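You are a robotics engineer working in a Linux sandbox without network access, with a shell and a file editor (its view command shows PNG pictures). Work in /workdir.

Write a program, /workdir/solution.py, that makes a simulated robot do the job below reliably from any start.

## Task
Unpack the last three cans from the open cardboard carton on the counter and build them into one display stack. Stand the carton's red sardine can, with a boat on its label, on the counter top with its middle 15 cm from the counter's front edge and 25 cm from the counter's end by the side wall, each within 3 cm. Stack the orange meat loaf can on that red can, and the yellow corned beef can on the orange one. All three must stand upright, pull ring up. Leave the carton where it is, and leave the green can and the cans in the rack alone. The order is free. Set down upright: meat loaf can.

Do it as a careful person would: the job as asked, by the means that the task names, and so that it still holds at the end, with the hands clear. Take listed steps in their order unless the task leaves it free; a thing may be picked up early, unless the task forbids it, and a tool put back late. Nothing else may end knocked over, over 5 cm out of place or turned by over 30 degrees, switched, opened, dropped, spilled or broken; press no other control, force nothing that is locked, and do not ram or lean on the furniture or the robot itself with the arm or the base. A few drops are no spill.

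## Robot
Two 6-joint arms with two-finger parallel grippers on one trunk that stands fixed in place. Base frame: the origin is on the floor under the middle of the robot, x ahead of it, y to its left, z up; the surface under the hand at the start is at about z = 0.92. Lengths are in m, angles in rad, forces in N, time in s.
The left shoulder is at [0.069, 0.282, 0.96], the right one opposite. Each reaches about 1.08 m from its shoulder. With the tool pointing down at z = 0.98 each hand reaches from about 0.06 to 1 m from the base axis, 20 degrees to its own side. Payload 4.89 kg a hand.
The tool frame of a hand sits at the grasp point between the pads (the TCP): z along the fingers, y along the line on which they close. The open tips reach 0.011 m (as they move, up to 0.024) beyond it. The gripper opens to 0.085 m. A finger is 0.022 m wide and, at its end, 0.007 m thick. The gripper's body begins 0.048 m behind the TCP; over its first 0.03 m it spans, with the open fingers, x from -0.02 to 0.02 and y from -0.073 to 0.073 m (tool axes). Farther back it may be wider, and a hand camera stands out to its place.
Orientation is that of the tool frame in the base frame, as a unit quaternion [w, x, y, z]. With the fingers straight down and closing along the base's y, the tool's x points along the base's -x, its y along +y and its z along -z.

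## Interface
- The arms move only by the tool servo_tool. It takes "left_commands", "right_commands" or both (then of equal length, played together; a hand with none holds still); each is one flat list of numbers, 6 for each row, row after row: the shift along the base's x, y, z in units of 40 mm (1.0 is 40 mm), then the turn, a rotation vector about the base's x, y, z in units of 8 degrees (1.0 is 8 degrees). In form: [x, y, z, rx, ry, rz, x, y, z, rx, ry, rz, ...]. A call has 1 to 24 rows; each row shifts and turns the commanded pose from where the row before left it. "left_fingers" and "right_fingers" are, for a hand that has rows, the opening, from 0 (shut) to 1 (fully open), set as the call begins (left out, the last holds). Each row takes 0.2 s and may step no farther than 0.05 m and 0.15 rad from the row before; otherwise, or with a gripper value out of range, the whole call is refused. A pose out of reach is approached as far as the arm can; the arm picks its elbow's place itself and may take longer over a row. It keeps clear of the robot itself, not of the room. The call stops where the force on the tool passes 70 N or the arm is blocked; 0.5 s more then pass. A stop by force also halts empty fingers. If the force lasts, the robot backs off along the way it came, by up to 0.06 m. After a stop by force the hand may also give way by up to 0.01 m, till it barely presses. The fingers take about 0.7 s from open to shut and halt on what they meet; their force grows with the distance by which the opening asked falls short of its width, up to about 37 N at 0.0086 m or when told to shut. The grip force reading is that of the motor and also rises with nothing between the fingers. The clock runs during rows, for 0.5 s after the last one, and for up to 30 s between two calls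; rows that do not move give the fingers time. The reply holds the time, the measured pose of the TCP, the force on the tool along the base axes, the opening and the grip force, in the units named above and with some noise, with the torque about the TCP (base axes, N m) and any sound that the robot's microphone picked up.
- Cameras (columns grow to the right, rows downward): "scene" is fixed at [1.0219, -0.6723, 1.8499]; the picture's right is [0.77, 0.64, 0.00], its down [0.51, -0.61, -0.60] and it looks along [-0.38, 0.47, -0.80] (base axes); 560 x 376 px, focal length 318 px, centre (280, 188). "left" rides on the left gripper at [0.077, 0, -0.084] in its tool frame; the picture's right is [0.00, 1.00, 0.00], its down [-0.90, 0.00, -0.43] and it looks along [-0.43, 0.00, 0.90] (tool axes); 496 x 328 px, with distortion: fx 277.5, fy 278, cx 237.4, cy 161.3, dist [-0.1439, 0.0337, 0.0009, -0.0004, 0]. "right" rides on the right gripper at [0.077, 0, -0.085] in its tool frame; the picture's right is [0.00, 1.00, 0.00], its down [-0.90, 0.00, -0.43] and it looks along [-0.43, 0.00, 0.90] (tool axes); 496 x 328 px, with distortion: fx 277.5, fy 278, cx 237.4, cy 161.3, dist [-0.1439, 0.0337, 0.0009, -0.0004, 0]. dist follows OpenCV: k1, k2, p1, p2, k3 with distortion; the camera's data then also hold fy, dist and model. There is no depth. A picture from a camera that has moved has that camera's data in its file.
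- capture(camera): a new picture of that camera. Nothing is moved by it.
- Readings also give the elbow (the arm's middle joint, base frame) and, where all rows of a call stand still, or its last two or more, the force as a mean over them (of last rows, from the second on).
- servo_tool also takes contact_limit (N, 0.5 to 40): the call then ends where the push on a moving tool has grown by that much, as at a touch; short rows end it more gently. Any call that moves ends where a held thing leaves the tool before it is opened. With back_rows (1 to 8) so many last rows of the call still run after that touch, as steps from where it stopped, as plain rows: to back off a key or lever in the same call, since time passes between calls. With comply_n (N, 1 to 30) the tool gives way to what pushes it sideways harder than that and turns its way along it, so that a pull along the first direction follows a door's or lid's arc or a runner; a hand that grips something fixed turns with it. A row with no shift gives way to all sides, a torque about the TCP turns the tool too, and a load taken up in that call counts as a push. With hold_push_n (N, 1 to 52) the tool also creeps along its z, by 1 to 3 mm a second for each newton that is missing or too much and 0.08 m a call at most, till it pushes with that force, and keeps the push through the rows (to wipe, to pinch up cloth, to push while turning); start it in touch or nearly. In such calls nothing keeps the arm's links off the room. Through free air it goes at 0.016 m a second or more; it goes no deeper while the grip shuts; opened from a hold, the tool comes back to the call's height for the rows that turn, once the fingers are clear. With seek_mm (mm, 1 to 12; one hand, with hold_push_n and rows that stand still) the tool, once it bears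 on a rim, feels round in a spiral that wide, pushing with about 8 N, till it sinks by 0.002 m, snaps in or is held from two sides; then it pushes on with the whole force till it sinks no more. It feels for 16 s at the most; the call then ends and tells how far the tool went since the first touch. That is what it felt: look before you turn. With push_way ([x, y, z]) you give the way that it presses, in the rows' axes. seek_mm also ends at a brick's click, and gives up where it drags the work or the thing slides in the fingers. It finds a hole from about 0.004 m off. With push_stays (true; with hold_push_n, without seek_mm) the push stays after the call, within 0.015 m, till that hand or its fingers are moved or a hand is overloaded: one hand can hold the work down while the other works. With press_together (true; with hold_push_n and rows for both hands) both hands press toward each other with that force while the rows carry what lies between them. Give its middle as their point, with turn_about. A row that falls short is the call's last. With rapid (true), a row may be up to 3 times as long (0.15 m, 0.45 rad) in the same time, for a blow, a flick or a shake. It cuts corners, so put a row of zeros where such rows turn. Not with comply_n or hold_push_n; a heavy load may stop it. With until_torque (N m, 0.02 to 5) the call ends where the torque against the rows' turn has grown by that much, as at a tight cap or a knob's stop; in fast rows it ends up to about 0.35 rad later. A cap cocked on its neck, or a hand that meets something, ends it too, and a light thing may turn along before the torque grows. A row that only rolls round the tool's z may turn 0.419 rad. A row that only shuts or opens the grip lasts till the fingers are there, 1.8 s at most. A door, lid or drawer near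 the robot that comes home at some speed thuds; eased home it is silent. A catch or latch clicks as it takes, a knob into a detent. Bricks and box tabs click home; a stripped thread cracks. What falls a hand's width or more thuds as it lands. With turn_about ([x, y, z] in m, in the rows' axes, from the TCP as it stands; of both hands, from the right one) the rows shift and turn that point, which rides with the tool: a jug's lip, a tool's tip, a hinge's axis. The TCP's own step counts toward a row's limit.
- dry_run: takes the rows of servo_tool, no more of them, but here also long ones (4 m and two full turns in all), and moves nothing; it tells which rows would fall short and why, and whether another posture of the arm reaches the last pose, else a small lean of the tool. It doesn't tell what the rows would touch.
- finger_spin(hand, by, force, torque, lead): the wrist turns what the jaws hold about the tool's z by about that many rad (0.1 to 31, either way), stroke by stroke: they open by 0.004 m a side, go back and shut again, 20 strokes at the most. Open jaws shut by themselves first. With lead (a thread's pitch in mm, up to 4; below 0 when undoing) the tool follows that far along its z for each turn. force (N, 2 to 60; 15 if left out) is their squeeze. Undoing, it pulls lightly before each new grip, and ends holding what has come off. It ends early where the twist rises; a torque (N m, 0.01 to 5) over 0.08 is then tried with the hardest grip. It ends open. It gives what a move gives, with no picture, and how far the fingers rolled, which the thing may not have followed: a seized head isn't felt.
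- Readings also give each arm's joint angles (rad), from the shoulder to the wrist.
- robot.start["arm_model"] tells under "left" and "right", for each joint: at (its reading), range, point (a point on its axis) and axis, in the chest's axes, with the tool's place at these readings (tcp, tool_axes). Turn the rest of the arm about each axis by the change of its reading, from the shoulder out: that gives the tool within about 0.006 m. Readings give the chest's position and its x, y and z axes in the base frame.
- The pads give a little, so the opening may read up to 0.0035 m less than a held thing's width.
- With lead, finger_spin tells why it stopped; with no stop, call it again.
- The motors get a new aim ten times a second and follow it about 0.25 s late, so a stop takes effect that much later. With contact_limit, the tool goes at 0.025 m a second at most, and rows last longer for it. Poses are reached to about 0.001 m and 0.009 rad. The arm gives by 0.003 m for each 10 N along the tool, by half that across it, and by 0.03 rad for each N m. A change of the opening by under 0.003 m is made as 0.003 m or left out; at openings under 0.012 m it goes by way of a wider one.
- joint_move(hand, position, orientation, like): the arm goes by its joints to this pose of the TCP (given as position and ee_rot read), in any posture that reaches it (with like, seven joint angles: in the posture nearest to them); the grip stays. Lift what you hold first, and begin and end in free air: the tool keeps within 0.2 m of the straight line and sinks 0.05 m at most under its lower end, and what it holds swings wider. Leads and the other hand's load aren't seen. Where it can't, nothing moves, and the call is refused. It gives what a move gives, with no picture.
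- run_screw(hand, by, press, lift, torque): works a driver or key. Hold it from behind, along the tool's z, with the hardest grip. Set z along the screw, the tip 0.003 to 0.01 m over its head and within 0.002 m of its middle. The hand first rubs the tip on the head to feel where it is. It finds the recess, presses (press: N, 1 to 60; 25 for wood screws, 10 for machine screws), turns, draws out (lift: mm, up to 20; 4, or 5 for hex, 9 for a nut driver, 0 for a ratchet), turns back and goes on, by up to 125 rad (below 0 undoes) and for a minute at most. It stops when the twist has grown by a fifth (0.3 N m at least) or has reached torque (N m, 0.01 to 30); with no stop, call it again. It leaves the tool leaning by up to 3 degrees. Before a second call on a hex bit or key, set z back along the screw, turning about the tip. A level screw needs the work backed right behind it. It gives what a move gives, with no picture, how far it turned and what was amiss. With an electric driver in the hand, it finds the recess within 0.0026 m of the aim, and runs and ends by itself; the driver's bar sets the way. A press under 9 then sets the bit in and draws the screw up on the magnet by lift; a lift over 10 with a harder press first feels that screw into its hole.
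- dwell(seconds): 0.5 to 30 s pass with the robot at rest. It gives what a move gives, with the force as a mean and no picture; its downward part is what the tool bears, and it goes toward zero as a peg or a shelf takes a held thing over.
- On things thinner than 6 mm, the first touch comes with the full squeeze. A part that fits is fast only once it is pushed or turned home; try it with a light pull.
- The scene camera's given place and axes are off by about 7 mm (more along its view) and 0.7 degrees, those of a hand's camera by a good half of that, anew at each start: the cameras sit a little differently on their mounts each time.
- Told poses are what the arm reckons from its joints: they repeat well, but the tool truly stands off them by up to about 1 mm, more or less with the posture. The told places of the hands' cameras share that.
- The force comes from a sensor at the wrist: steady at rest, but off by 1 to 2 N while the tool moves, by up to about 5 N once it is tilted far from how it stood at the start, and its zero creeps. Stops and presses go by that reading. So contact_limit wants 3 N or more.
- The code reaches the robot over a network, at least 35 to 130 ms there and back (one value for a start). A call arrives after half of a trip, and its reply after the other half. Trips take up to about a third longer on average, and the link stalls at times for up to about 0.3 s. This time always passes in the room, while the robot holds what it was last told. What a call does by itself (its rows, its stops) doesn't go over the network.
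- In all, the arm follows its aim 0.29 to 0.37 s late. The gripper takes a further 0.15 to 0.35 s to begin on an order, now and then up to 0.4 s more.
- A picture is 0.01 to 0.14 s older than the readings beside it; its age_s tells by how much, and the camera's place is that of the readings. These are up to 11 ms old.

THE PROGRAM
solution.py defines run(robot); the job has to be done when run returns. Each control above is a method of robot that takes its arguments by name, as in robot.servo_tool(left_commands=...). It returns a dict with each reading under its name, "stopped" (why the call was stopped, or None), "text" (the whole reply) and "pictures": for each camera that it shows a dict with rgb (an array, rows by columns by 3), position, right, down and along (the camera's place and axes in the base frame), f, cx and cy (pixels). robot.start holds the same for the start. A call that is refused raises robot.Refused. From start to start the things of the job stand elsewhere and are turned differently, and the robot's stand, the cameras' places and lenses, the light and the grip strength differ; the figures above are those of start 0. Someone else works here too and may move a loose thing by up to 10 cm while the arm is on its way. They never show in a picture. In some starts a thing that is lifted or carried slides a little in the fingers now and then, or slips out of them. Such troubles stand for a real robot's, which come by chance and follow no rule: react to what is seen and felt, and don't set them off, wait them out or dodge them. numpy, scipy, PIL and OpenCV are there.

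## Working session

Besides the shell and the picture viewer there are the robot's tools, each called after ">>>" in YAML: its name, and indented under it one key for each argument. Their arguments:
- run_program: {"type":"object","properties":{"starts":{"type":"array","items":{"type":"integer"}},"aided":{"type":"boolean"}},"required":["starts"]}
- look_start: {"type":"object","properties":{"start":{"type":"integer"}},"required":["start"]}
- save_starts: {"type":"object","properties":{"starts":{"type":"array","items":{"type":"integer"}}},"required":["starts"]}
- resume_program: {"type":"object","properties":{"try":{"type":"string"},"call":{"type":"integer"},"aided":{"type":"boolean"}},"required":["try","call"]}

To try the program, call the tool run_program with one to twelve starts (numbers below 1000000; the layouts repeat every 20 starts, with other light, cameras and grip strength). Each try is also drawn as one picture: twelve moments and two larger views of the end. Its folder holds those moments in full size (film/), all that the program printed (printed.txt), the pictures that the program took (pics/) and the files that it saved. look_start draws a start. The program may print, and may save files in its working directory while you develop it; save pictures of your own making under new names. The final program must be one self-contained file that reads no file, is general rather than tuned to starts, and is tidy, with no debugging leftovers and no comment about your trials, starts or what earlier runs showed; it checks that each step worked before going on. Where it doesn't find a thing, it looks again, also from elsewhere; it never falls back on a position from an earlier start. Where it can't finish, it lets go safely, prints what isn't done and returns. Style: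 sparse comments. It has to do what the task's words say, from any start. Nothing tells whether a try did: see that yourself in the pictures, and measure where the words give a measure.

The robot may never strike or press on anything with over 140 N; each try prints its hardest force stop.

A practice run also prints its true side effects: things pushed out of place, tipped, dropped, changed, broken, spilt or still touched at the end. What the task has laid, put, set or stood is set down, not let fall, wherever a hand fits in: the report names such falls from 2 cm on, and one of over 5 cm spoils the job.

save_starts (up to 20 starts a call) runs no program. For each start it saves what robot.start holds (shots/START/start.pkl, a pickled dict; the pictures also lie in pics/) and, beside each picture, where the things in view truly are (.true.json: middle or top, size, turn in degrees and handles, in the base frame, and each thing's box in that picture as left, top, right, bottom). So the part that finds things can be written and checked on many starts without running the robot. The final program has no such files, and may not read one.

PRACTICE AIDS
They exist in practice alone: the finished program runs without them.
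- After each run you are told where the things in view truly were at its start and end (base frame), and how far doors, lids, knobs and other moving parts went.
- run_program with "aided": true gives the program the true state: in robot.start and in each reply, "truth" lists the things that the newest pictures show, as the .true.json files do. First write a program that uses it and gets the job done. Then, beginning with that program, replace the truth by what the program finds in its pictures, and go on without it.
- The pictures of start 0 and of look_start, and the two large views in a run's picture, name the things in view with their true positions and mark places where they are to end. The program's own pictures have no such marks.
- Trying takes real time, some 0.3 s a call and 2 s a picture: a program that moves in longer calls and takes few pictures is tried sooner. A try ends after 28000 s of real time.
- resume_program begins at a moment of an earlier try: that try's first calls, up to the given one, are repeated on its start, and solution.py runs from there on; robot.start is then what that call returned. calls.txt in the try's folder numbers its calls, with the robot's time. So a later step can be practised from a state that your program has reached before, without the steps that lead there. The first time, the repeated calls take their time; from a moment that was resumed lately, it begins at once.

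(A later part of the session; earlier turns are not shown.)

View /tmp/m.png

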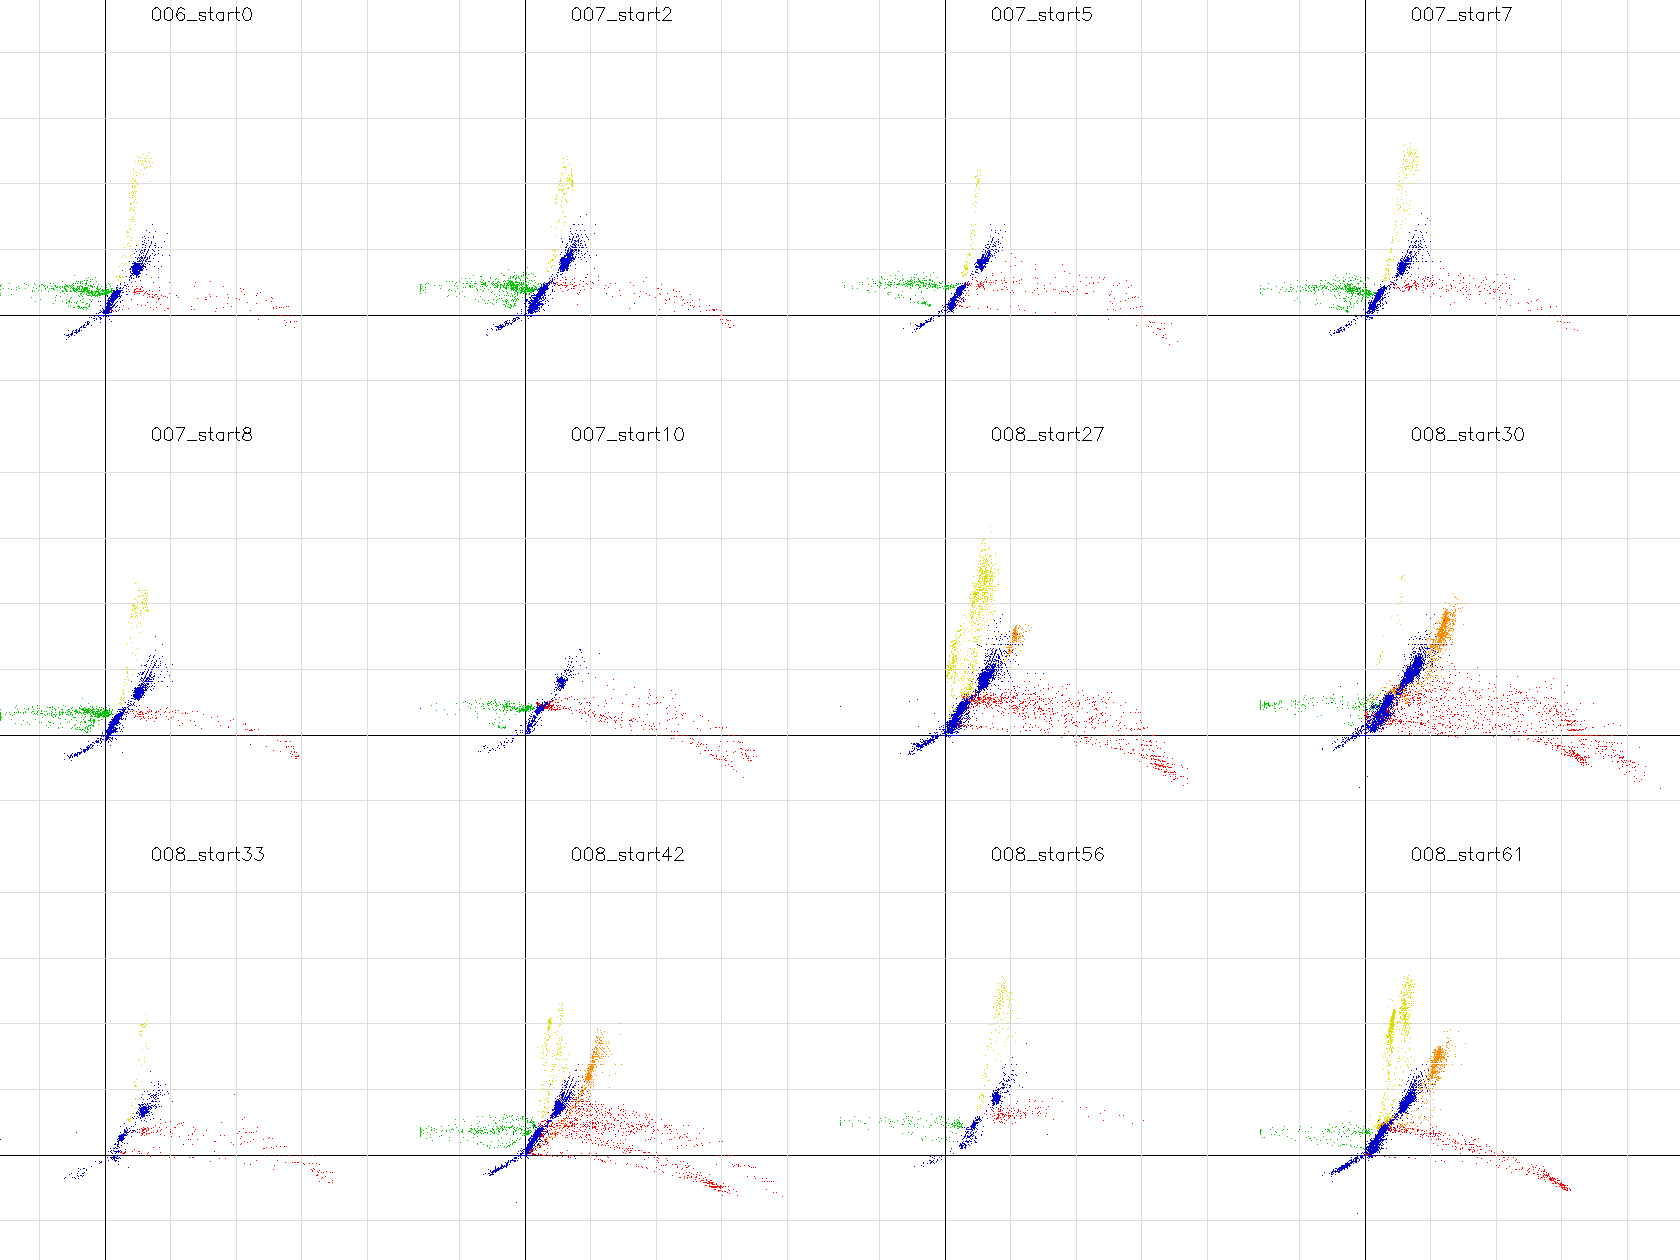

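```bash
cd /workdir && ls -la . src runs && cat src/a_head.py && cat src/c_arm.py
```

```text
.:
total 104
drwxr-xr-x  7 agent agent  4096 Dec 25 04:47 .
drwxr-xr-x 22 root  root   4096 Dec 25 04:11 ..
-rw-r--r--  1 agent agent   692 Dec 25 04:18 cam.py
-rw-r--r--  1 agent agent   759 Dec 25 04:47 data.py
-rw-r--r--  1 agent agent  1256 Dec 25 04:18 kin.py
-rw-r--r--  1 agent agent   438 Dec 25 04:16 m2.py
-rw-r--r--  1 agent agent   568 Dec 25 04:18 m3.py
-rwxr-xr-x  1 agent agent    88 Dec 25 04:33 mk.sh
-rw-r--r--  1 agent agent   755 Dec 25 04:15 mont.py
drwxr-xr-x  2 agent agent  4096 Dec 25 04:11 pics
drwxr-xr-x 31 agent agent  4096 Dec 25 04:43 runs
drwxr-xr-x 22 agent agent  4096 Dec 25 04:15 shots
-rw-r--r--  1 agent agent   229 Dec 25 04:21 show.py
-rw-r--r--  1 agent agent 25152 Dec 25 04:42 solution.py
drwxr-xr-x  2 agent agent  4096 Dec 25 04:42 src
drwxr-xr-x  3 agent agent  4096 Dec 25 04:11 start0
-rw-r--r--  1 agent agent   663 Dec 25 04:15 summ.py
-rw-r--r--  1 agent agent   222 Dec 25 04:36 t2.py
-rw-r--r--  1 agent agent  2102 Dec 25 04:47 t_col.py
-rw-r--r--  1 agent agent  1597 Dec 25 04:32 t_plan.py

runs:
total 124
drwxr-xr-x 31 agent agent 4096 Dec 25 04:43 .
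drwxr-xr-x  7 agent agent 4096 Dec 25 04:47 ..
drwxr-xr-x  3 agent agent 4096 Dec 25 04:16 002_start4
drwxr-xr-x  4 agent agent 4096 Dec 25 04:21 003_start0
drwxr-xr-x  4 agent agent 4096 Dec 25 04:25 004_start1
drwxr-xr-x  4 agent agent 4096 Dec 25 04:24 004_start2
drwxr-xr-x  4 agent agent 4096 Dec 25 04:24 004_start20
drwxr-xr-x  4 agent agent 4096 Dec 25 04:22 004_start3
drwxr-xr-x  4 agent agent 4096 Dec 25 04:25 004_start4
drwxr-xr-x  4 agent agent 4096 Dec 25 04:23 004_start5
drwxr-xr-x  4 agent agent 4096 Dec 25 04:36 005_start0
drwxr-xr-x  4 agent agent 4096 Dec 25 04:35 005_start2
drwxr-xr-x  4 agent agent 4096 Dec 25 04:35 005_start3
drwxr-xr-x  4 agent agent 4096 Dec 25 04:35 005_start5
drwxr-xr-x  4 agent agent 4096 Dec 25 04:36 005_start6
drwxr-xr-x  4 agent agent 4096 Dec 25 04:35 005_start7
drwxr-xr-x  4 agent agent 4096 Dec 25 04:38 006_start0
drwxr-xr-x  4 agent agent 4096 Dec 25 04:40 007_start10
drwxr-xr-x  4 agent agent 4096 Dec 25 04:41 007_start2
drwxr-xr-x  4 agent agent 4096 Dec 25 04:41 007_start3
drwxr-xr-x  4 agent agent 4096 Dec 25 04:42 007_start5
drwxr-xr-x  4 agent agent 4096 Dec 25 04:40 007_start6
drwxr-xr-x  4 agent agent 4096 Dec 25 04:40 007_start7
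drwxr-xr-x  4 agent agent 4096 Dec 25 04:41 007_start8
drwxr-xr-x  4 agent agent 4096 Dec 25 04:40 007_start9
drwxr-xr-x  4 agent agent 4096 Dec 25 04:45 008_start27
drwxr-xr-x  4 agent agent 4096 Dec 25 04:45 008_start30
drwxr-xr-x  4 agent agent 4096 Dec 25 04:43 008_start33
drwxr-xr-x  4 agent agent 4096 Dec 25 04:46 008_start42
drwxr-xr-x  4 agent agent 4096 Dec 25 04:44 008_start56
drwxr-xr-x  4 agent agent 4096 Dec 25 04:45 008_start61

src:
total 44
drwxr-xr-x 2 agent agent 4096 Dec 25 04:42 .
drwxr-xr-x 7 agent agent 4096 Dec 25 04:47 ..
-rw-r--r-- 1 agent agent 1824 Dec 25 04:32 a_head.py
-rw-r--r-- 1 agent agent 6875 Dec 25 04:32 c_arm.py
-rw-r--r-- 1 agent agent 8193 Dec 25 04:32 d_plan.py
-rw-r--r-- 1 agent agent 5348 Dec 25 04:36 x_aided.py
-rw-r--r-- 1 agent agent 2912 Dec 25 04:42 x_topple.py
"""Unpack three cans from an open carton and stack them on the counter."""
from dataclasses import dataclass

import cv2
import numpy as np
from scipy.spatial.transform import Rotation

COUNTER_Z = 0.92
COUNTER_DEPTH = 0.55
TRIM_WIDTH = 0.018
GOAL_FROM_FRONT, GOAL_FROM_END = 0.15, 0.25
CAN_R, CAN_H = 0.027, 0.0875
CARTON_HALF = np.array([0.091, 0.121])
CARTON_FLOOR, CARTON_RIM, FLAP = 0.004, 0.104, 0.095
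ORDER = ("red", "orange", "yellow")
HANDS = ("left", "right")
FULL_OPENING, GRASP_OPENING = 0.085, 0.066
UP = np.array([0.0, 0.0, 1.0])


class Setback(Exception):
    """A step did not work; look again and go on from what is seen."""


@dataclass
class Can:
    centre: np.ndarray
    axis: np.ndarray

    @property
    def standing(self):
        return abs(self.axis[2]) > 0.97

    @property
    def top(self):
        return self.centre + self.axis * CAN_H / 2

    @property
    def foot(self):
        return self.centre - self.axis * CAN_H / 2


def norm(v):
    return np.linalg.norm(v, axis=-1)


def unit(v):
    return v / np.maximum(norm(v), 1e-9)[..., None]


def dot(a, b):
    return np.sum(a * b, axis=-1)


def wrap(angle):
    return (angle + np.pi) % (2 * np.pi) - np.pi


def heading(yaw):
    return np.stack([np.cos(yaw), np.sin(yaw), np.zeros_like(yaw)], axis=-1)


def grid(*axes):
    return np.stack(np.meshgrid(*axes, indexing="ij"), axis=-1).reshape(-1, len(axes))


@dataclass
class Site:
    """A level frame in the room: the counter's corner or the carton's middle."""
    origin: np.ndarray
    yaw: float

    @property
    def axes(self):
        return Rotation.from_euler("z", self.yaw).as_matrix()

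    def to_world(self, points):
        return self.origin + np.asarray(points) @ self.axes.T

    def to_local(self, points):
        return (points - self.origin) @ self.axes


# Arms. A pose is (x, y, z, yaw, pitch): the hand camera faces along yaw, and pitch swings the fingers that way.

def tool_axes(poses):
    ahead, pitch = heading(poses[..., 3]), poses[..., 4:5]
    x = -ahead * np.cos(pitch) - UP * np.sin(pitch)
    z = ahead * np.sin(pitch) - UP * np.cos(pitch)
    return np.stack([x, np.cross(z, x), z], axis=-1)


def from_tool(poses, points):
    return poses[..., None, :3] + points @ np.swapaxes(tool_axes(poses), -1, -2)


def raised(poses, height):
    poses = np.array(poses, float)
    poses[..., 2] += height
    return poses


def tip_depth(opening):
    return np.sqrt(0.0575 ** 2 - (opening / 2 - 0.0057) ** 2) - 0.033


def finger_balls(opening):
    """Fingers and their linkage as balls (x, y, z, radius) in the tool frame."""
    outline = [(0.008, 0.004, 0.003, 0.004), (0.008, 0.004, 0.012, 0.004), (0.007, 0.006, 0.021, 0.005),
               (0.008, 0.011, 0.030, 0.005), (0.008, 0.017, 0.039, 0.005), (0.008, 0.025, 0.051, 0.006),
               (0.008, 0.023, 0.064, 0.007)]
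    return np.array([(sx * x, sy * (opening / 2 + out), tip_depth(opening) - back, r)
                     for x, out, back, r in outline for sx in (-1, 0, 1) for sy in (-1, 1)])


PALM_BALLS = np.array([(x, y, z, 0.005) for x in (-0.014, 0, 0.014)
                       for y, z in ((-0.031, -0.034), (0.031, -0.034), (-0.026, -0.045), (0.026, -0.045),
                                    (-0.012, -0.054), (0.012, -0.054), (0, -0.054))])
BODY_BALLS = np.array([(0, y, -0.069, 0.021) for y in (-0.045, -0.022, 0, 0.022, 0.045)]
                      + [(0, 0, z, 0.044) for z in (-0.115, -0.15, -0.19)]
                      + [(0.082, y, -0.096, 0.026) for y in (-0.008, 0.008)] + [(0.05, 0, -0.12, 0.025)])


class Arm:
    def __init__(self, robot, side):
        self.robot, self.side = robot, side
        model = robot.start["arm_model"][side]
        point, normal = np.array(model["point"]), np.array(model["axis"][1])
        flat = point - np.outer((point - point[0]) @ normal, normal)
        down = np.array(model["tool_axes"][2])
        self.base = point[0] + robot.start["chest position"]
        self.upper, self.fore = norm(flat[3] - flat[1]), norm(flat[4] - flat[3])
        self.tool_length = (model["tcp"] - point[5]) @ down
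        wrist = model["tcp"] - self.tool_length * down
        self.wrist_link, self.wrist_offset = norm(wrist - point[5]), (wrist - point[0]) @ normal
        self.roll_limit = model["range"][6][1] - 0.17
        self.read(robot.start)
        self.sync()
        self.mount_error = np.zeros(3)

    def read(self, reply):
        self.position = np.array(reply[f"{self.side}_position"])
        self.axes = Rotation.from_quat(np.roll(reply[f"{self.side}_ee_rot"], -1)).as_matrix()
        self.width = reply[f"{self.side}_width"]
        self.force = np.array(reply[f"{self.side}_ft_force"])

    def sync(self):
        yaw = np.arctan2(-self.axes[0, 1], self.axes[1, 1])
        pitch = np.arctan2(self.axes[:, 2] @ heading(yaw), -self.axes[2, 2])
        self.pose = self.unwound(np.r_[self.position, yaw, pitch])
        self.aim_axes = self.axes

    def plane(self, poses):
        """The wrist's centre and the bearing of the arm's plane."""
        wrist = poses[..., :3] - self.tool_length * tool_axes(poses)[..., 2]
        out = (wrist - self.base)[..., :2]
        aside = np.arcsin(np.clip(self.wrist_offset / norm(out), -1, 1))
        return wrist, np.arctan2(out[..., 1], out[..., 0]) - aside

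    def unwound(self, poses):
        poses = np.array(poses, float)
        bearing = self.plane(poses)[1]
        poses[..., 3] = bearing + wrap(poses[..., 3] - bearing)
        return poses

    def posture(self, poses):
        """How much reach is left (m; below 0 where a pose can't be taken), and the arm's links as balls."""
        axes = tool_axes(poses)
        wrist, bearing = self.plane(poses)
        out, normal = heading(bearing), heading(bearing + np.pi / 2)
        link = np.cross(axes[..., 2], normal)
        singular, link = norm(link) < 0.45, unit(link)
        bend = wrist - self.wrist_link * link
        fore_end = bend - self.wrist_offset * normal
        span = norm(fore_end - self.base)
        roll = np.arctan2(dot(link, -axes[..., 1]), dot(link, -axes[..., 0]))
        barred = (singular | (np.abs(roll) > self.roll_limit) | (np.abs(poses[..., 3] - bearing) > np.pi)
                  | (span < 0.3) | (dot(fore_end - self.base, out) < 0.15))
        spare = np.where(barred, -1.0, self.upper + self.fore - 0.012 - span)
        line = unit(fore_end - self.base)
        along = np.minimum((span ** 2 + self.upper ** 2 - self.fore ** 2) / (2 * span), self.upper)[..., None]
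        elbow = self.base + along * line + np.sqrt(self.upper ** 2 - along ** 2) * np.cross(line, normal)
        forearm = [fore_end + t * (elbow - fore_end) for t in (0, 0.2, 0.4, 0.6)]
        centres = np.stack([wrist, bend, (bend + fore_end) / 2] + forearm, axis=-2)
        return spare, centres, np.full(centres.shape[-2], 0.065)

    def servo(self, poses, **options):
        """Go through closely spaced poses; returns why the arm stopped, or None."""
        for first in range(0, len(poses), 24):
            rows = []
            for pose in poses[first:first + 24]:
                axes = tool_axes(pose)
                turn = Rotation.from_matrix(axes @ self.aim_axes.T).as_rotvec()
                rows += [*(pose[:3] - self.pose[:3]) / 0.04, *turn / np.radians(8)]
                self.pose, self.aim_axes = pose, axes
            try:
                reply = self.robot.servo_tool(**{f"{self.side}_commands": [float(v) for v in rows]}, **options)
            except self.robot.Refused as refusal:
                self.sync()
                return str(refusal)
            self.read(reply)
            if reply["stopped"] or norm(self.position - self.pose[:3]) > 0.008:
                self.sync()
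                return reply["stopped"] or "the arm fell short"
        return None

    def move(self, *waypoints, step=0.04, **options):
        path = spaced([self.pose, *waypoints], step)
        return self.servo(path, **options)

    def fingers(self, opening):
        self.servo([self.pose], **{f"{self.side}_fingers": opening / FULL_OPENING})

    @property
    def holding(self):
        return abs(self.width - 2 * CAN_R) < 0.007


def spaced(waypoints, step):
    """Poses along the waypoints, at most one step apart, with a soft start and stop."""
    waypoints = np.array(waypoints)
    legs = np.diff(waypoints, axis=0)
    rows = np.r_[0, np.cumsum(np.maximum(norm(legs[:, :3]) / step, norm(legs[:, 3:]) / 0.13) + 1e-6)]
    weights = np.ones(int(rows[-1]) + 2)
    weights[[0, -1]] = 0.5
    marks = np.cumsum(weights) / weights.sum() * rows[-1]
    return np.stack([np.interp(marks, rows, column) for column in waypoints.T], axis=-1)
```

```bash
cd /workdir && cat src/d_plan.py && cat data.py cam.py mont.py mk.sh
```

```text
# Planning

def box_distance(points, low, high):
    excess = np.maximum(np.asarray(low) - points, points - np.asarray(high))
    return norm(np.maximum(excess, 0)) + np.minimum(excess.max(axis=-1), 0)


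def can_distance(points, can):
    along = (points - can.centre) @ can.axis
    radial = norm(points - can.centre - along[..., None] * can.axis) - CAN_R
    axial = np.abs(along) - CAN_H / 2
    return np.hypot(np.maximum(radial, 0), np.maximum(axial, 0)) + np.minimum(np.maximum(radial, axial), 0)


def carton_boxes():
    x, y = CARTON_HALF
    wall, rim = CARTON_FLOOR, CARTON_RIM
    return [((-x, -y, -0.1), (x, y, wall)),
            ((-x - 0.04, -y - wall, 0), (-x, y + wall, rim + 0.002)),
            ((x, -y - wall, 0), (x + wall, y + wall, rim - 0.004)),
            ((-x, -y - wall, 0), (x, -y, rim - 0.004)),
            ((-x, y, 0), (x, y + wall, rim - 0.004)),
            ((x + 0.002, -y, rim - 0.024), (x + wall + FLAP, y, rim + 0.004)),
            ((-x, -y - wall - FLAP, rim - 0.016), (x, -y - 0.002, rim)),
            ((-x, y + 0.002, rim - 0.016), (x, y + wall + FLAP, rim))]


class Room:
    """What is known of the counter, the carton and the cans that stand or lie about."""

    def __init__(self):
        self.counter = self.carton = None
        self.cans = {}

    @property
    def goal(self):
        return self.counter.to_world([GOAL_FROM_FRONT, GOAL_FROM_END, 0])

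    def in_carton(self, point):
        return self.carton is not None and bool(np.all(np.abs(self.carton.to_local(point)[:2]) < CARTON_HALF))

    def floor(self, point):
        return COUNTER_Z + CARTON_FLOOR * self.in_carton(point)

    def distance(self, points, but=None):
        found = [points[..., 2] - COUNTER_Z]
        if self.counter is not None:
            local = self.counter.to_local(points)
            found = [box_distance(local, (-0.02, 0, -1), (2, 3, 0)), COUNTER_DEPTH - local[..., 0], local[..., 1] + 0.15]
        if self.carton is not None:
            local = self.carton.to_local(points)
            found += [box_distance(local, *box) for box in carton_boxes()]
        found += [can_distance(points, can) for colour, can in self.cans.items() if colour != but]
        return np.min(found, axis=0)

    def clearance(self, arm, poses, opening, but=None, held=None):
        """Reach to spare, and the least gap between the arm, with what it holds, and the room."""
        spare, links, radii = arm.posture(poses)
        balls = np.vstack([finger_balls(opening), BODY_BALLS] + ([can_balls(held)] if held else []))
        gap = np.minimum((self.distance(from_tool(poses, balls[:, :3]), but) - balls[:, 3]).min(axis=-1),
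                         (self.distance(links) - radii).min(axis=-1))
        return spare, gap

    def route(self, arm, end, held=None):
        """Waypoints from the arm's pose to the end that stay in reach and clear of the room."""
        start, end = arm.pose, arm.unwound(end)
        opening = max(arm.width, GRASP_OPENING)
        least = min(0.015, self.clearance(arm, np.array([start, end]), opening, held=held)[1].min() - 0.003)
        options = [[start, end]]
        for height, pull in grid(max(start[2], end[2]) + np.arange(0, 0.2, 0.04), [0, 0.06, 0.15, 0.25]):
            via = np.array([start, end])
            via[:, 2] = height
            via[:, :2] += pull * unit(arm.base[:2] - via[:, :2])
            via = arm.unwound(via)
            options += [[start, via[0], end], [start, via[1], end], [start, *via, end]]
        best, best_cost = None, np.inf
        for waypoints in sorted(options, key=lambda w: len(spaced(w, 0.02))):
            path = spaced(waypoints, 0.02)
            if len(path) >= best_cost:
                break
            spare, gap = self.clearance(arm, path, opening, held=held)
            cost = len(path) + 150 * np.maximum(0.04 - gap, 0).sum()
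            if spare.min() > -0.004 and gap.min() > least and cost < best_cost:
                best, best_cost = waypoints[1:], cost
        return best


def can_balls(can):
    across = unit(np.cross(can.axis, [0.0, 1.0, 0.0]))
    rim = [(CAN_R - 0.004) * (np.cos(a) * across + np.sin(a) * np.cross(can.axis, across))
           for a in np.arange(12) * np.pi / 6]
    return np.array([(*(can.centre + s * (CAN_H / 2 - 0.004) * can.axis + r), 0.004)
                     for s in (-1, 0, 1) for r in rim])


def in_hand(can, pose):
    axes = tool_axes(pose)
    return Can((can.centre - pose[:3]) @ axes, can.axis @ axes)


def upright_pitch(held):
    return np.arctan2(-held.axis[0], -held.axis[2])


def pad_contact(held):
    """How long the line is on which a pad touches the can."""
    line = held.centre + np.outer(np.linspace(-0.5, 0.5, 88) * CAN_H, held.axis)
    return 0.001 * np.sum((np.abs(line[:, 0]) < 0.0085) & (line[:, 2] > -0.017) & (line[:, 2] < 0.016))


def grasps(room, arm, colour):
    """Workable grasps as (cost, pose, the can in the tool frame), the best of each pitch."""
    can = room.cans[colour]
    if can.standing:
        yaws = np.radians(np.arange(0, 360, 10))
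        options = grid(yaws, np.radians([-45, -30, -25, -20, -15, -10, 0, 10]), np.sign(can.axis[2]) * np.array(
            [0.023, 0.028, 0.033]), [0.0])
    else:
        yaws = np.arctan2(can.axis[1], can.axis[0]) + np.array([0, np.pi])
        options = grid(yaws, np.radians(np.arange(-55, 50, 5)), np.arange(-0.03, 0.031, 0.01), [0, 0.005, 0.01])
    poses = np.c_[can.centre + options[:, 2:3] * can.axis, options[:, :2]]
    poses[:, :3] -= options[:, 3:4] * tool_axes(poses)[..., 2]
    poses = arm.unwound(poses)
    poses = poses[arm.posture(poses)[0] > 0.005]
    if not len(poses):
        return []
    spare, gap = room.clearance(arm, poses, GRASP_OPENING, but=colour)
    gap = np.minimum(gap, room.clearance(arm, poses, 2 * CAN_R, but=colour)[1])
    palm = (can_distance(from_tool(poses, PALM_BALLS[:, :3]), can) - PALM_BALLS[:, 3]).min(axis=-1)
    best = {}
    for i in np.flatnonzero((gap > 0.0005) & (palm > 0.002)):
        held = in_hand(can, poses[i])
        contact = pad_contact(held)
        if contact < 0.015:
            continue
        lift = raised(np.tile(poses[i], (5, 1)), np.array([0.015, 0.03, 0.06, 0.1, lift_height(room, can)]))
        lift_spare, lift_gap = room.clearance(arm, lift, GRASP_OPENING, but=colour)
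        least = min(gap[i], lift_gap.min())
        if lift_spare.min() < 0 or least < 0.0005:
            continue
        cost = (300 * max(0.008 - least, 0) + 60 * max(0.034 - contact, 0) + 20 * max(0.04 - lift_spare.min(), 0)
                + 15 * abs(held.centre @ np.cross(held.axis, [0, 1, 0])) + 0.15 * abs(poses[i, 3] - arm.pose[3])
                + 0.5 * abs(poses[i, 4]))
        key = round(np.degrees(upright_pitch(held)))
        if key not in best or cost < best[key][0]:
            best[key] = (cost, poses[i], held)
    return list(best.values())


def lift_height(room, can):
    if room.in_carton(can.centre):
        return COUNTER_Z + CARTON_RIM + 0.04 + CAN_H / 2 - can.centre[2]
    return 0.08


def set_downs(room, arm, held, centres, pitch, but=None, headroom=0.045):
    """The best pose, with its cost, that puts the held can's middle at one of the centres."""
    options = grid(np.arange(len(centres)), np.radians(np.arange(0, 360, 10)))
    poses = np.c_[np.asarray(centres)[options[:, 0].astype(int)], options[:, 1], np.full(len(options), pitch)]
    poses[:, :3] -= tool_axes(poses) @ held.centre
    poses = arm.unwound(poses)
    spare = np.minimum(arm.posture(poses)[0], arm.posture(raised(poses, headroom))[0])
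    keep = spare > 0
    if not keep.any():
        return None
    poses, spare, index = poses[keep], spare[keep], options[keep, 0]
    gap = np.min([room.clearance(arm, raised(poses, h), GRASP_OPENING + 0.01, but)[1] for h in (0, headroom)], axis=0)
    roll = np.abs(poses[:, 3] - arm.plane(poses)[1])
    cost = (60 * np.maximum(0.025 - gap, 0) + 25 * np.maximum(0.06 - spare, 0) + 2 * np.maximum(roll - 2.65, 0)
            + 0.05 * np.abs(poses[:, 3] - arm.pose[3]) + 0.05 * index)
    cost[gap < 0.004] = np.inf
    best = np.argmin(cost)
    return (cost[best], poses[best]) if np.isfinite(cost[best]) else None

import pickle,glob,numpy as np
NAMES={'red':'boat-label sardine can','orange':'meat loaf can','yellow':'corned beef can','green':'fish-label sardine can'}
def load(pat='runs/00[5-9]_start*'):
    return {r.split('/')[-1]:pickle.load(open(r+'/shots.pkl','rb')) for r in sorted(glob.glob(pat)) if glob.glob(r+'/shots.pkl')}
def true_cans(s,Can):
    out={}
    for k,n in NAMES.items():
        if n not in s['T']: continue
        t=s['T'][n]
        if t['tilt']<3: ax=np.array([0,0,1.])
        elif 87<t['tilt']<93:
            a=np.radians(t['yaw']+90);ax=np.array([np.cos(a),np.sin(a),0]);d=s['extra'].get('dirs',{}).get(k)
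            if d is not None and d@ax<0: ax=-ax
        else: continue
        out[k]=Can(np.array(t['centre']),ax)
    return out
import numpy as np,cv2
def proj(p,X):
    X=np.atleast_2d(X)-np.array(p['position'])
    x=X@np.array(p['right']);y=X@np.array(p['down']);z=X@np.array(p['along'])
    x=x/z;y=y/z
    if 'dist' in p:
        k1,k2,p1,p2,k3=p['dist'];r2=x*x+y*y;s=1+k1*r2+k2*r2**2+k3*r2**3
        x,y=x*s+2*p1*x*y+p2*(r2+2*x*x),y*s+p1*(r2+2*y*y)+2*p2*x*y
    return np.c_[p['f']*x+p['cx'],p.get('fy',p['f'])*y+p['cy']]
def ortho(p,z,x0,x1,y0,y1,res):
    xs=np.arange(x0,x1,res);ys=np.arange(y0,y1,res)
    X,Y=np.meshgrid(xs,ys,indexing='ij')
    uv=proj(p,np.c_[X.ravel(),Y.ravel(),np.full(X.size,z)]).astype(np.float32).reshape(*X.shape,2)
    return cv2.remap(p['rgb'],uv[...,0],uv[...,1],cv2.INTER_CUBIC)
import pickle,sys,cv2,numpy as np
def mont(ims,cols,out,sc=1):
    h=max(i.shape[0] for i in ims);w=max(i.shape[1] for i in ims)
    rows=(len(ims)+cols-1)//cols
    M=np.zeros((rows*h,cols*w,3),np.uint8)
    for k,i in enumerate(ims):
        M[k//cols*h:k//cols*h+i.shape[0],k%cols*w:k%cols*w+i.shape[1]]=i
    if sc!=1: M=cv2.resize(M,None,fx=sc,fy=sc,interpolation=cv2.INTER_CUBIC if sc>1 else cv2.INTER_AREA)
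    cv2.imwrite(out,M[:,:,::-1])
if __name__=='__main__':
  for g in range(2):
    ims=[]
    for s in range(g*10,g*10+10):
        d=pickle.load(open(f'shots/{s}/start.pkl','rb'))
        im=d['pictures']['scene']['rgb'].copy()
        cv2.putText(im,str(s),(5,20),0,0.7,(255,0,0),2)
        ims.append(im)
    mont(ims,3,f'/tmp/m{g}.png')
#!/bin/bash
cd /workdir/src; cat $(for n in "$@"; do echo $n.py; done) > ../solution.py
```

```bash
cd /workdir && cat src/x_aided.py && cat src/x_topple.py
```

```text
import pickle
NAMES={'red':'boat-label sardine can','orange':'meat loaf can','yellow':'corned beef can','green':'fish-label sardine can'}
class Spy:
    def __init__(s,r):
        s.r=r;s.start=r.start;s.Refused=r.Refused;s.T={};s.last=dict(r.start);s.shots=[];s.f=open('log.txt','w');s.tag='';s.extra={};s.upd(r.start)
    def log(s,*a): print(*a,file=s.f,flush=True)
    def upd(s,o):
        s.last.update(o)
        for t in o.get('truth',[]):
            s.T[t['name']]=t
        return o
    def servo_tool(s,**k):
        o=s.upd(s.r.servo_tool(**k));h='left' if 'left_commands' in k else 'right'
        s.log(h,o['t'],len(k[h+'_commands'])//6,o[h+'_position'],'F',o[h+'_ft_force'],'w',o[h+'_width'],(o['stopped'] or '')[:80],o.get('heard',''),
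              *[(c[0],s.T[n]['centre'],s.T[n]['tilt']) for c,n in NAMES.items() if n in s.T and c!='green'])
        return o
    def capture(s,camera):
        o=s.upd(s.r.capture(camera=camera))
        s.shots.append(dict(pic=o['pictures'][camera],cam=camera,tag=s.tag,T=dict(s.T),extra=dict(s.extra),read={k:v for k,v in s.last.items() if k.startswith(('left_','right_'))}))
        return o
    def dwell(s,**k): return s.upd(s.r.dwell(**k))
    def save(s): pickle.dump(s.shots,open('shots.pkl','wb'))
def shot(spy,cam,tag):
    spy.tag=tag;spy.capture(cam)
def true_room(spy,room,held=None):
    T=spy.T
    if 'counter top' in T: room.counter=Site(np.array([T['counter top']['top'][0]-.282,T['counter top']['top'][1]-.618,.92]),0.)
    if 'sardine carton' in T: room.carton=Site(np.r_[T['sardine carton']['centre'][:2],.92],0.)
    room.cans={}
    for c,n in NAMES.items():
        if n in T and c!=held: room.cans[c]=Can(np.array(T[n]['centre']),UP if T[n]['tilt']<30 else heading(np.radians(T[n]['yaw']+90.)))
def go(room,arm,pose,held=None):
    w=room.route(arm,pose,held)
    if w is None: raise Setback('no route')
    why=arm.move(*w,step=.03 if held else .04)
    if why: raise Setback(why)
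def a_pick(spy,room,arms,k,tgt,sides=HANDS):
    plans=[]
    for a in arms:
        if a.side not in sides: continue
        for c,p,h in grasps(room,a,k):
            sd=set_downs(room,a,h,[tgt],upright_pitch(h),k)
            if sd: plans.append((c+sd[0]+.5*(a.side=='right'),a,p,h))
    _,arm,p,h=min(plans,key=lambda x:x[0])
    spy.log('plan',k,arm.side,p.round(3))
    for o in arms:
        if o is not arm and norm(o.pose[:2]-PARK[o.side][:2])>.02: go(room,o,PARK[o.side])
    go(room,arm,raised(p,.09));arm.fingers(GRASP_OPENING);shot(spy,arm.side,'pre')
    was=room.cans[k].centre;true_room(spy,room)
    if norm(was-room.cans[k].centre)>.003: print('MOVED',k,was,room.cans[k].centre);raise Setback('moved')
    arm.move(raised(p,.045));shot(spy,arm.side,'near')
    why=arm.move(p,step=.005,contact_limit=8)
    if why: raise Setback(why)
    arm.fingers(0);can=room.cans.pop(k)
    why=arm.move(raised(p,lift_height(room,can)),step=.03)
    if why: raise Setback(why)
    shot(spy,arm.side,'held')
    return arm,h
PARK={'left':np.array([.4,.45,1.25,0,0]),'right':np.array([.38,-.44,1.25,0,0])}
def run(robot):
    spy=Spy(robot);room=Room();arms=[Arm(spy,h) for h in HANDS];L,Rr=arms
    try:
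        true_room(spy,room)
        shot(spy,'left','start');shot(spy,'right','start')
        go(room,L,np.array([.66,.16,1.22,0,0]));shot(spy,'left','over');true_room(spy,room)
        go(room,Rr,np.r_[room.goal[:2],1.25,0,0]);shot(spy,'right','goal');true_room(spy,room)
        i=0
        for _ in range(8):
            k=ORDER[i];tgt=room.goal+UP*CAN_H*(i+.5);true_room(spy,room)
            if i: tgt[:2]=room.cans[ORDER[i-1]].centre[:2]
            try:
                arm,h=a_pick(spy,room,arms,k,tgt)
                p=set_downs(room,arm,h,[tgt],upright_pitch(h))[1]
                look=raised(p,.04);look[:3]+=.05*heading(p[3])
                go(room,arm,look,h);shot(spy,arm.side,'look')
                t=spy.T[NAMES[k]];c=(np.array(t['centre'])-arm.position)@arm.axes
                if norm(c-h.centre)>.003 or t['tilt']>3: print('SLID',k,(c-h.centre).round(3),t['tilt'])
                if i and norm(np.array(spy.T[NAMES[ORDER[i-1]]]['centre'][:2])-tgt[:2])>.003: print('BASE MOVED')
                h=Can(c,h.axis);p=set_downs(room,arm,h,[tgt],upright_pitch(h),headroom=.02)[1] if norm(c-h.centre)>.003 else np.r_[tgt-tool_axes(p)@c,p[3:]]
                why=arm.move(raised(p,.03),raised(p,.012),step=.02)
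                if why: raise Setback(why)
                arm.move(raised(p,-.01),step=.003,contact_limit=4);shot(spy,arm.side,'down')
                arm.fingers(.078);arm.move(raised(arm.pose,.05));shot(spy,arm.side,'after');i+=1
                if i==3: break
            except Setback as e:
                spy.dwell(seconds=1.5)
                arm=min(arms,key=lambda a:a.width)
                t=spy.T[NAMES[k]];print('setback',k,str(e)[:60],arm.position,'->',t['centre'],t['tilt'])
                arm.fingers(.085);shot(spy,arm.side,'lost');shot(spy,'scene','lost')
                if t['tilt']>20:
                    true_room(spy,room)
                    for dx,dy,yaw in [(0,0,0),(.03,.05,-1.2),(-.05,-.05,.5)]:
                        go(room,L,np.array([t['centre'][0]+dx,t['centre'][1]+dy,1.18,yaw,0]));shot(spy,'left','lying')
                    break
        true_room(spy,room);shot(spy,'scene','end')
    finally: spy.save()

def run(robot):
    spy=Spy(robot);room=Room();arms=[Arm(spy,h) for h in HANDS];L,Rr=arms
    rng=np.random.default_rng(int(abs(robot.start['pictures']['scene']['position'][0])*1e4)+int(robot.start['pictures']['left']['rgb'].sum()%1000))
    dirs={};spy.extra={'dirs':dirs}
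    def tryshot(arm,pose,tag):
        try: go(room,arm,pose);shot(spy,arm.side,tag)
        except Setback as e: spy.log('skip',pose,e)
    try:
        true_room(spy,room);shot(spy,'left','start');shot(spy,'right','start')
        go(room,L,np.array([.66,.16,1.22,0,0]));shot(spy,'left','over');true_room(spy,room)
        go(room,Rr,np.r_[room.goal[:2],1.25,0,0]);shot(spy,'right','goal');true_room(spy,room)
        order=list(rng.permutation(ORDER))
        for i,k in enumerate(order):
            k=str(k);true_room(spy,room)
            if not room.cans[k].standing: continue
            spot=[room.goal+[rng.uniform(-.02,.1),rng.uniform(-.03,.03),0],room.carton.origin+[rng.uniform(-.03,0),rng.uniform(-.03,.03),.004],room.carton.origin+[rng.uniform(-.15,0),rng.uniform(.33,.4),0]][i]
            try:
                arm,h=a_pick(spy,room,arms,k,room.goal+UP*CAN_H*1.5 if i==0 else spot+UP*.15,('left',))
                opts=[]
                for _ in range(200):
                    yaw=rng.uniform(-3,3);sg=rng.choice([-1,1]);p=np.r_[0,0,0,yaw,upright_pitch(h)+sg*np.radians(50)]
                    p[:3]=spot+UP*(.058 if i!=1 else .075)-tool_axes(p)@h.centre;p=arm.unwound(p)
                    if abs(p[4])>1.1: continue
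                    sp,gap=room.clearance(arm,np.array([p,raised(p,.09)]),.075,held=h)
                    if sp.min()>0 and gap.min()>.004: opts=[p];break
                if not opts: print('no topple');arm.move(raised(arm.pose,-.05));arm.fingers(.085);arm.move(raised(arm.pose,.06));continue
                go(room,arm,raised(p,.09),h);shot(spy,'left','heldtilt');arm.move(p,step=.02)
                dirs[k]=tool_axes(p)@h.axis;spy.extra={'dirs':dict(dirs)}
            except Setback as e: print('setback',k,str(e)[:60]);arm=L
            arm.fingers(.075);arm.move(raised(arm.pose,.08));arm.fingers(.085);spy.dwell(seconds=2);true_room(spy,room)
            t=spy.T[NAMES[k]];c=np.array(t['centre']);print(k,c,t['tilt'],t['yaw'],np.degrees(np.arctan2(*dirs[k][1::-1])).round() if k in dirs else None)
            ax=np.radians(t['yaw']+90)
            tryshot(L,np.r_[c[:2]+rng.uniform(-.06,.06,2),1.2,rng.uniform(-1,.5),0],'high')
            tryshot(L,np.r_[c[:2]+rng.uniform(-.03,.03,2),1.11,rng.uniform(-2,2),-.2],'mid')
            for a in (ax,ax+np.pi): tryshot(L,np.r_[c[:2]-.06*heading(a)[:2],1.075 if i==1 else 1.04,a,0.1],'end')
            if i==0:
                go(room,L,PARK['left']);tryshot(Rr,np.r_[c[:2]+rng.uniform(-.06,.06,2),1.2,rng.uniform(-.5,.5),0],'high');tryshot(Rr,np.r_[c[:2],1.06,wrap(2*ax)/2,0.1],'mid')
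        shot(spy,'scene','end')
    finally: spy.save()
```

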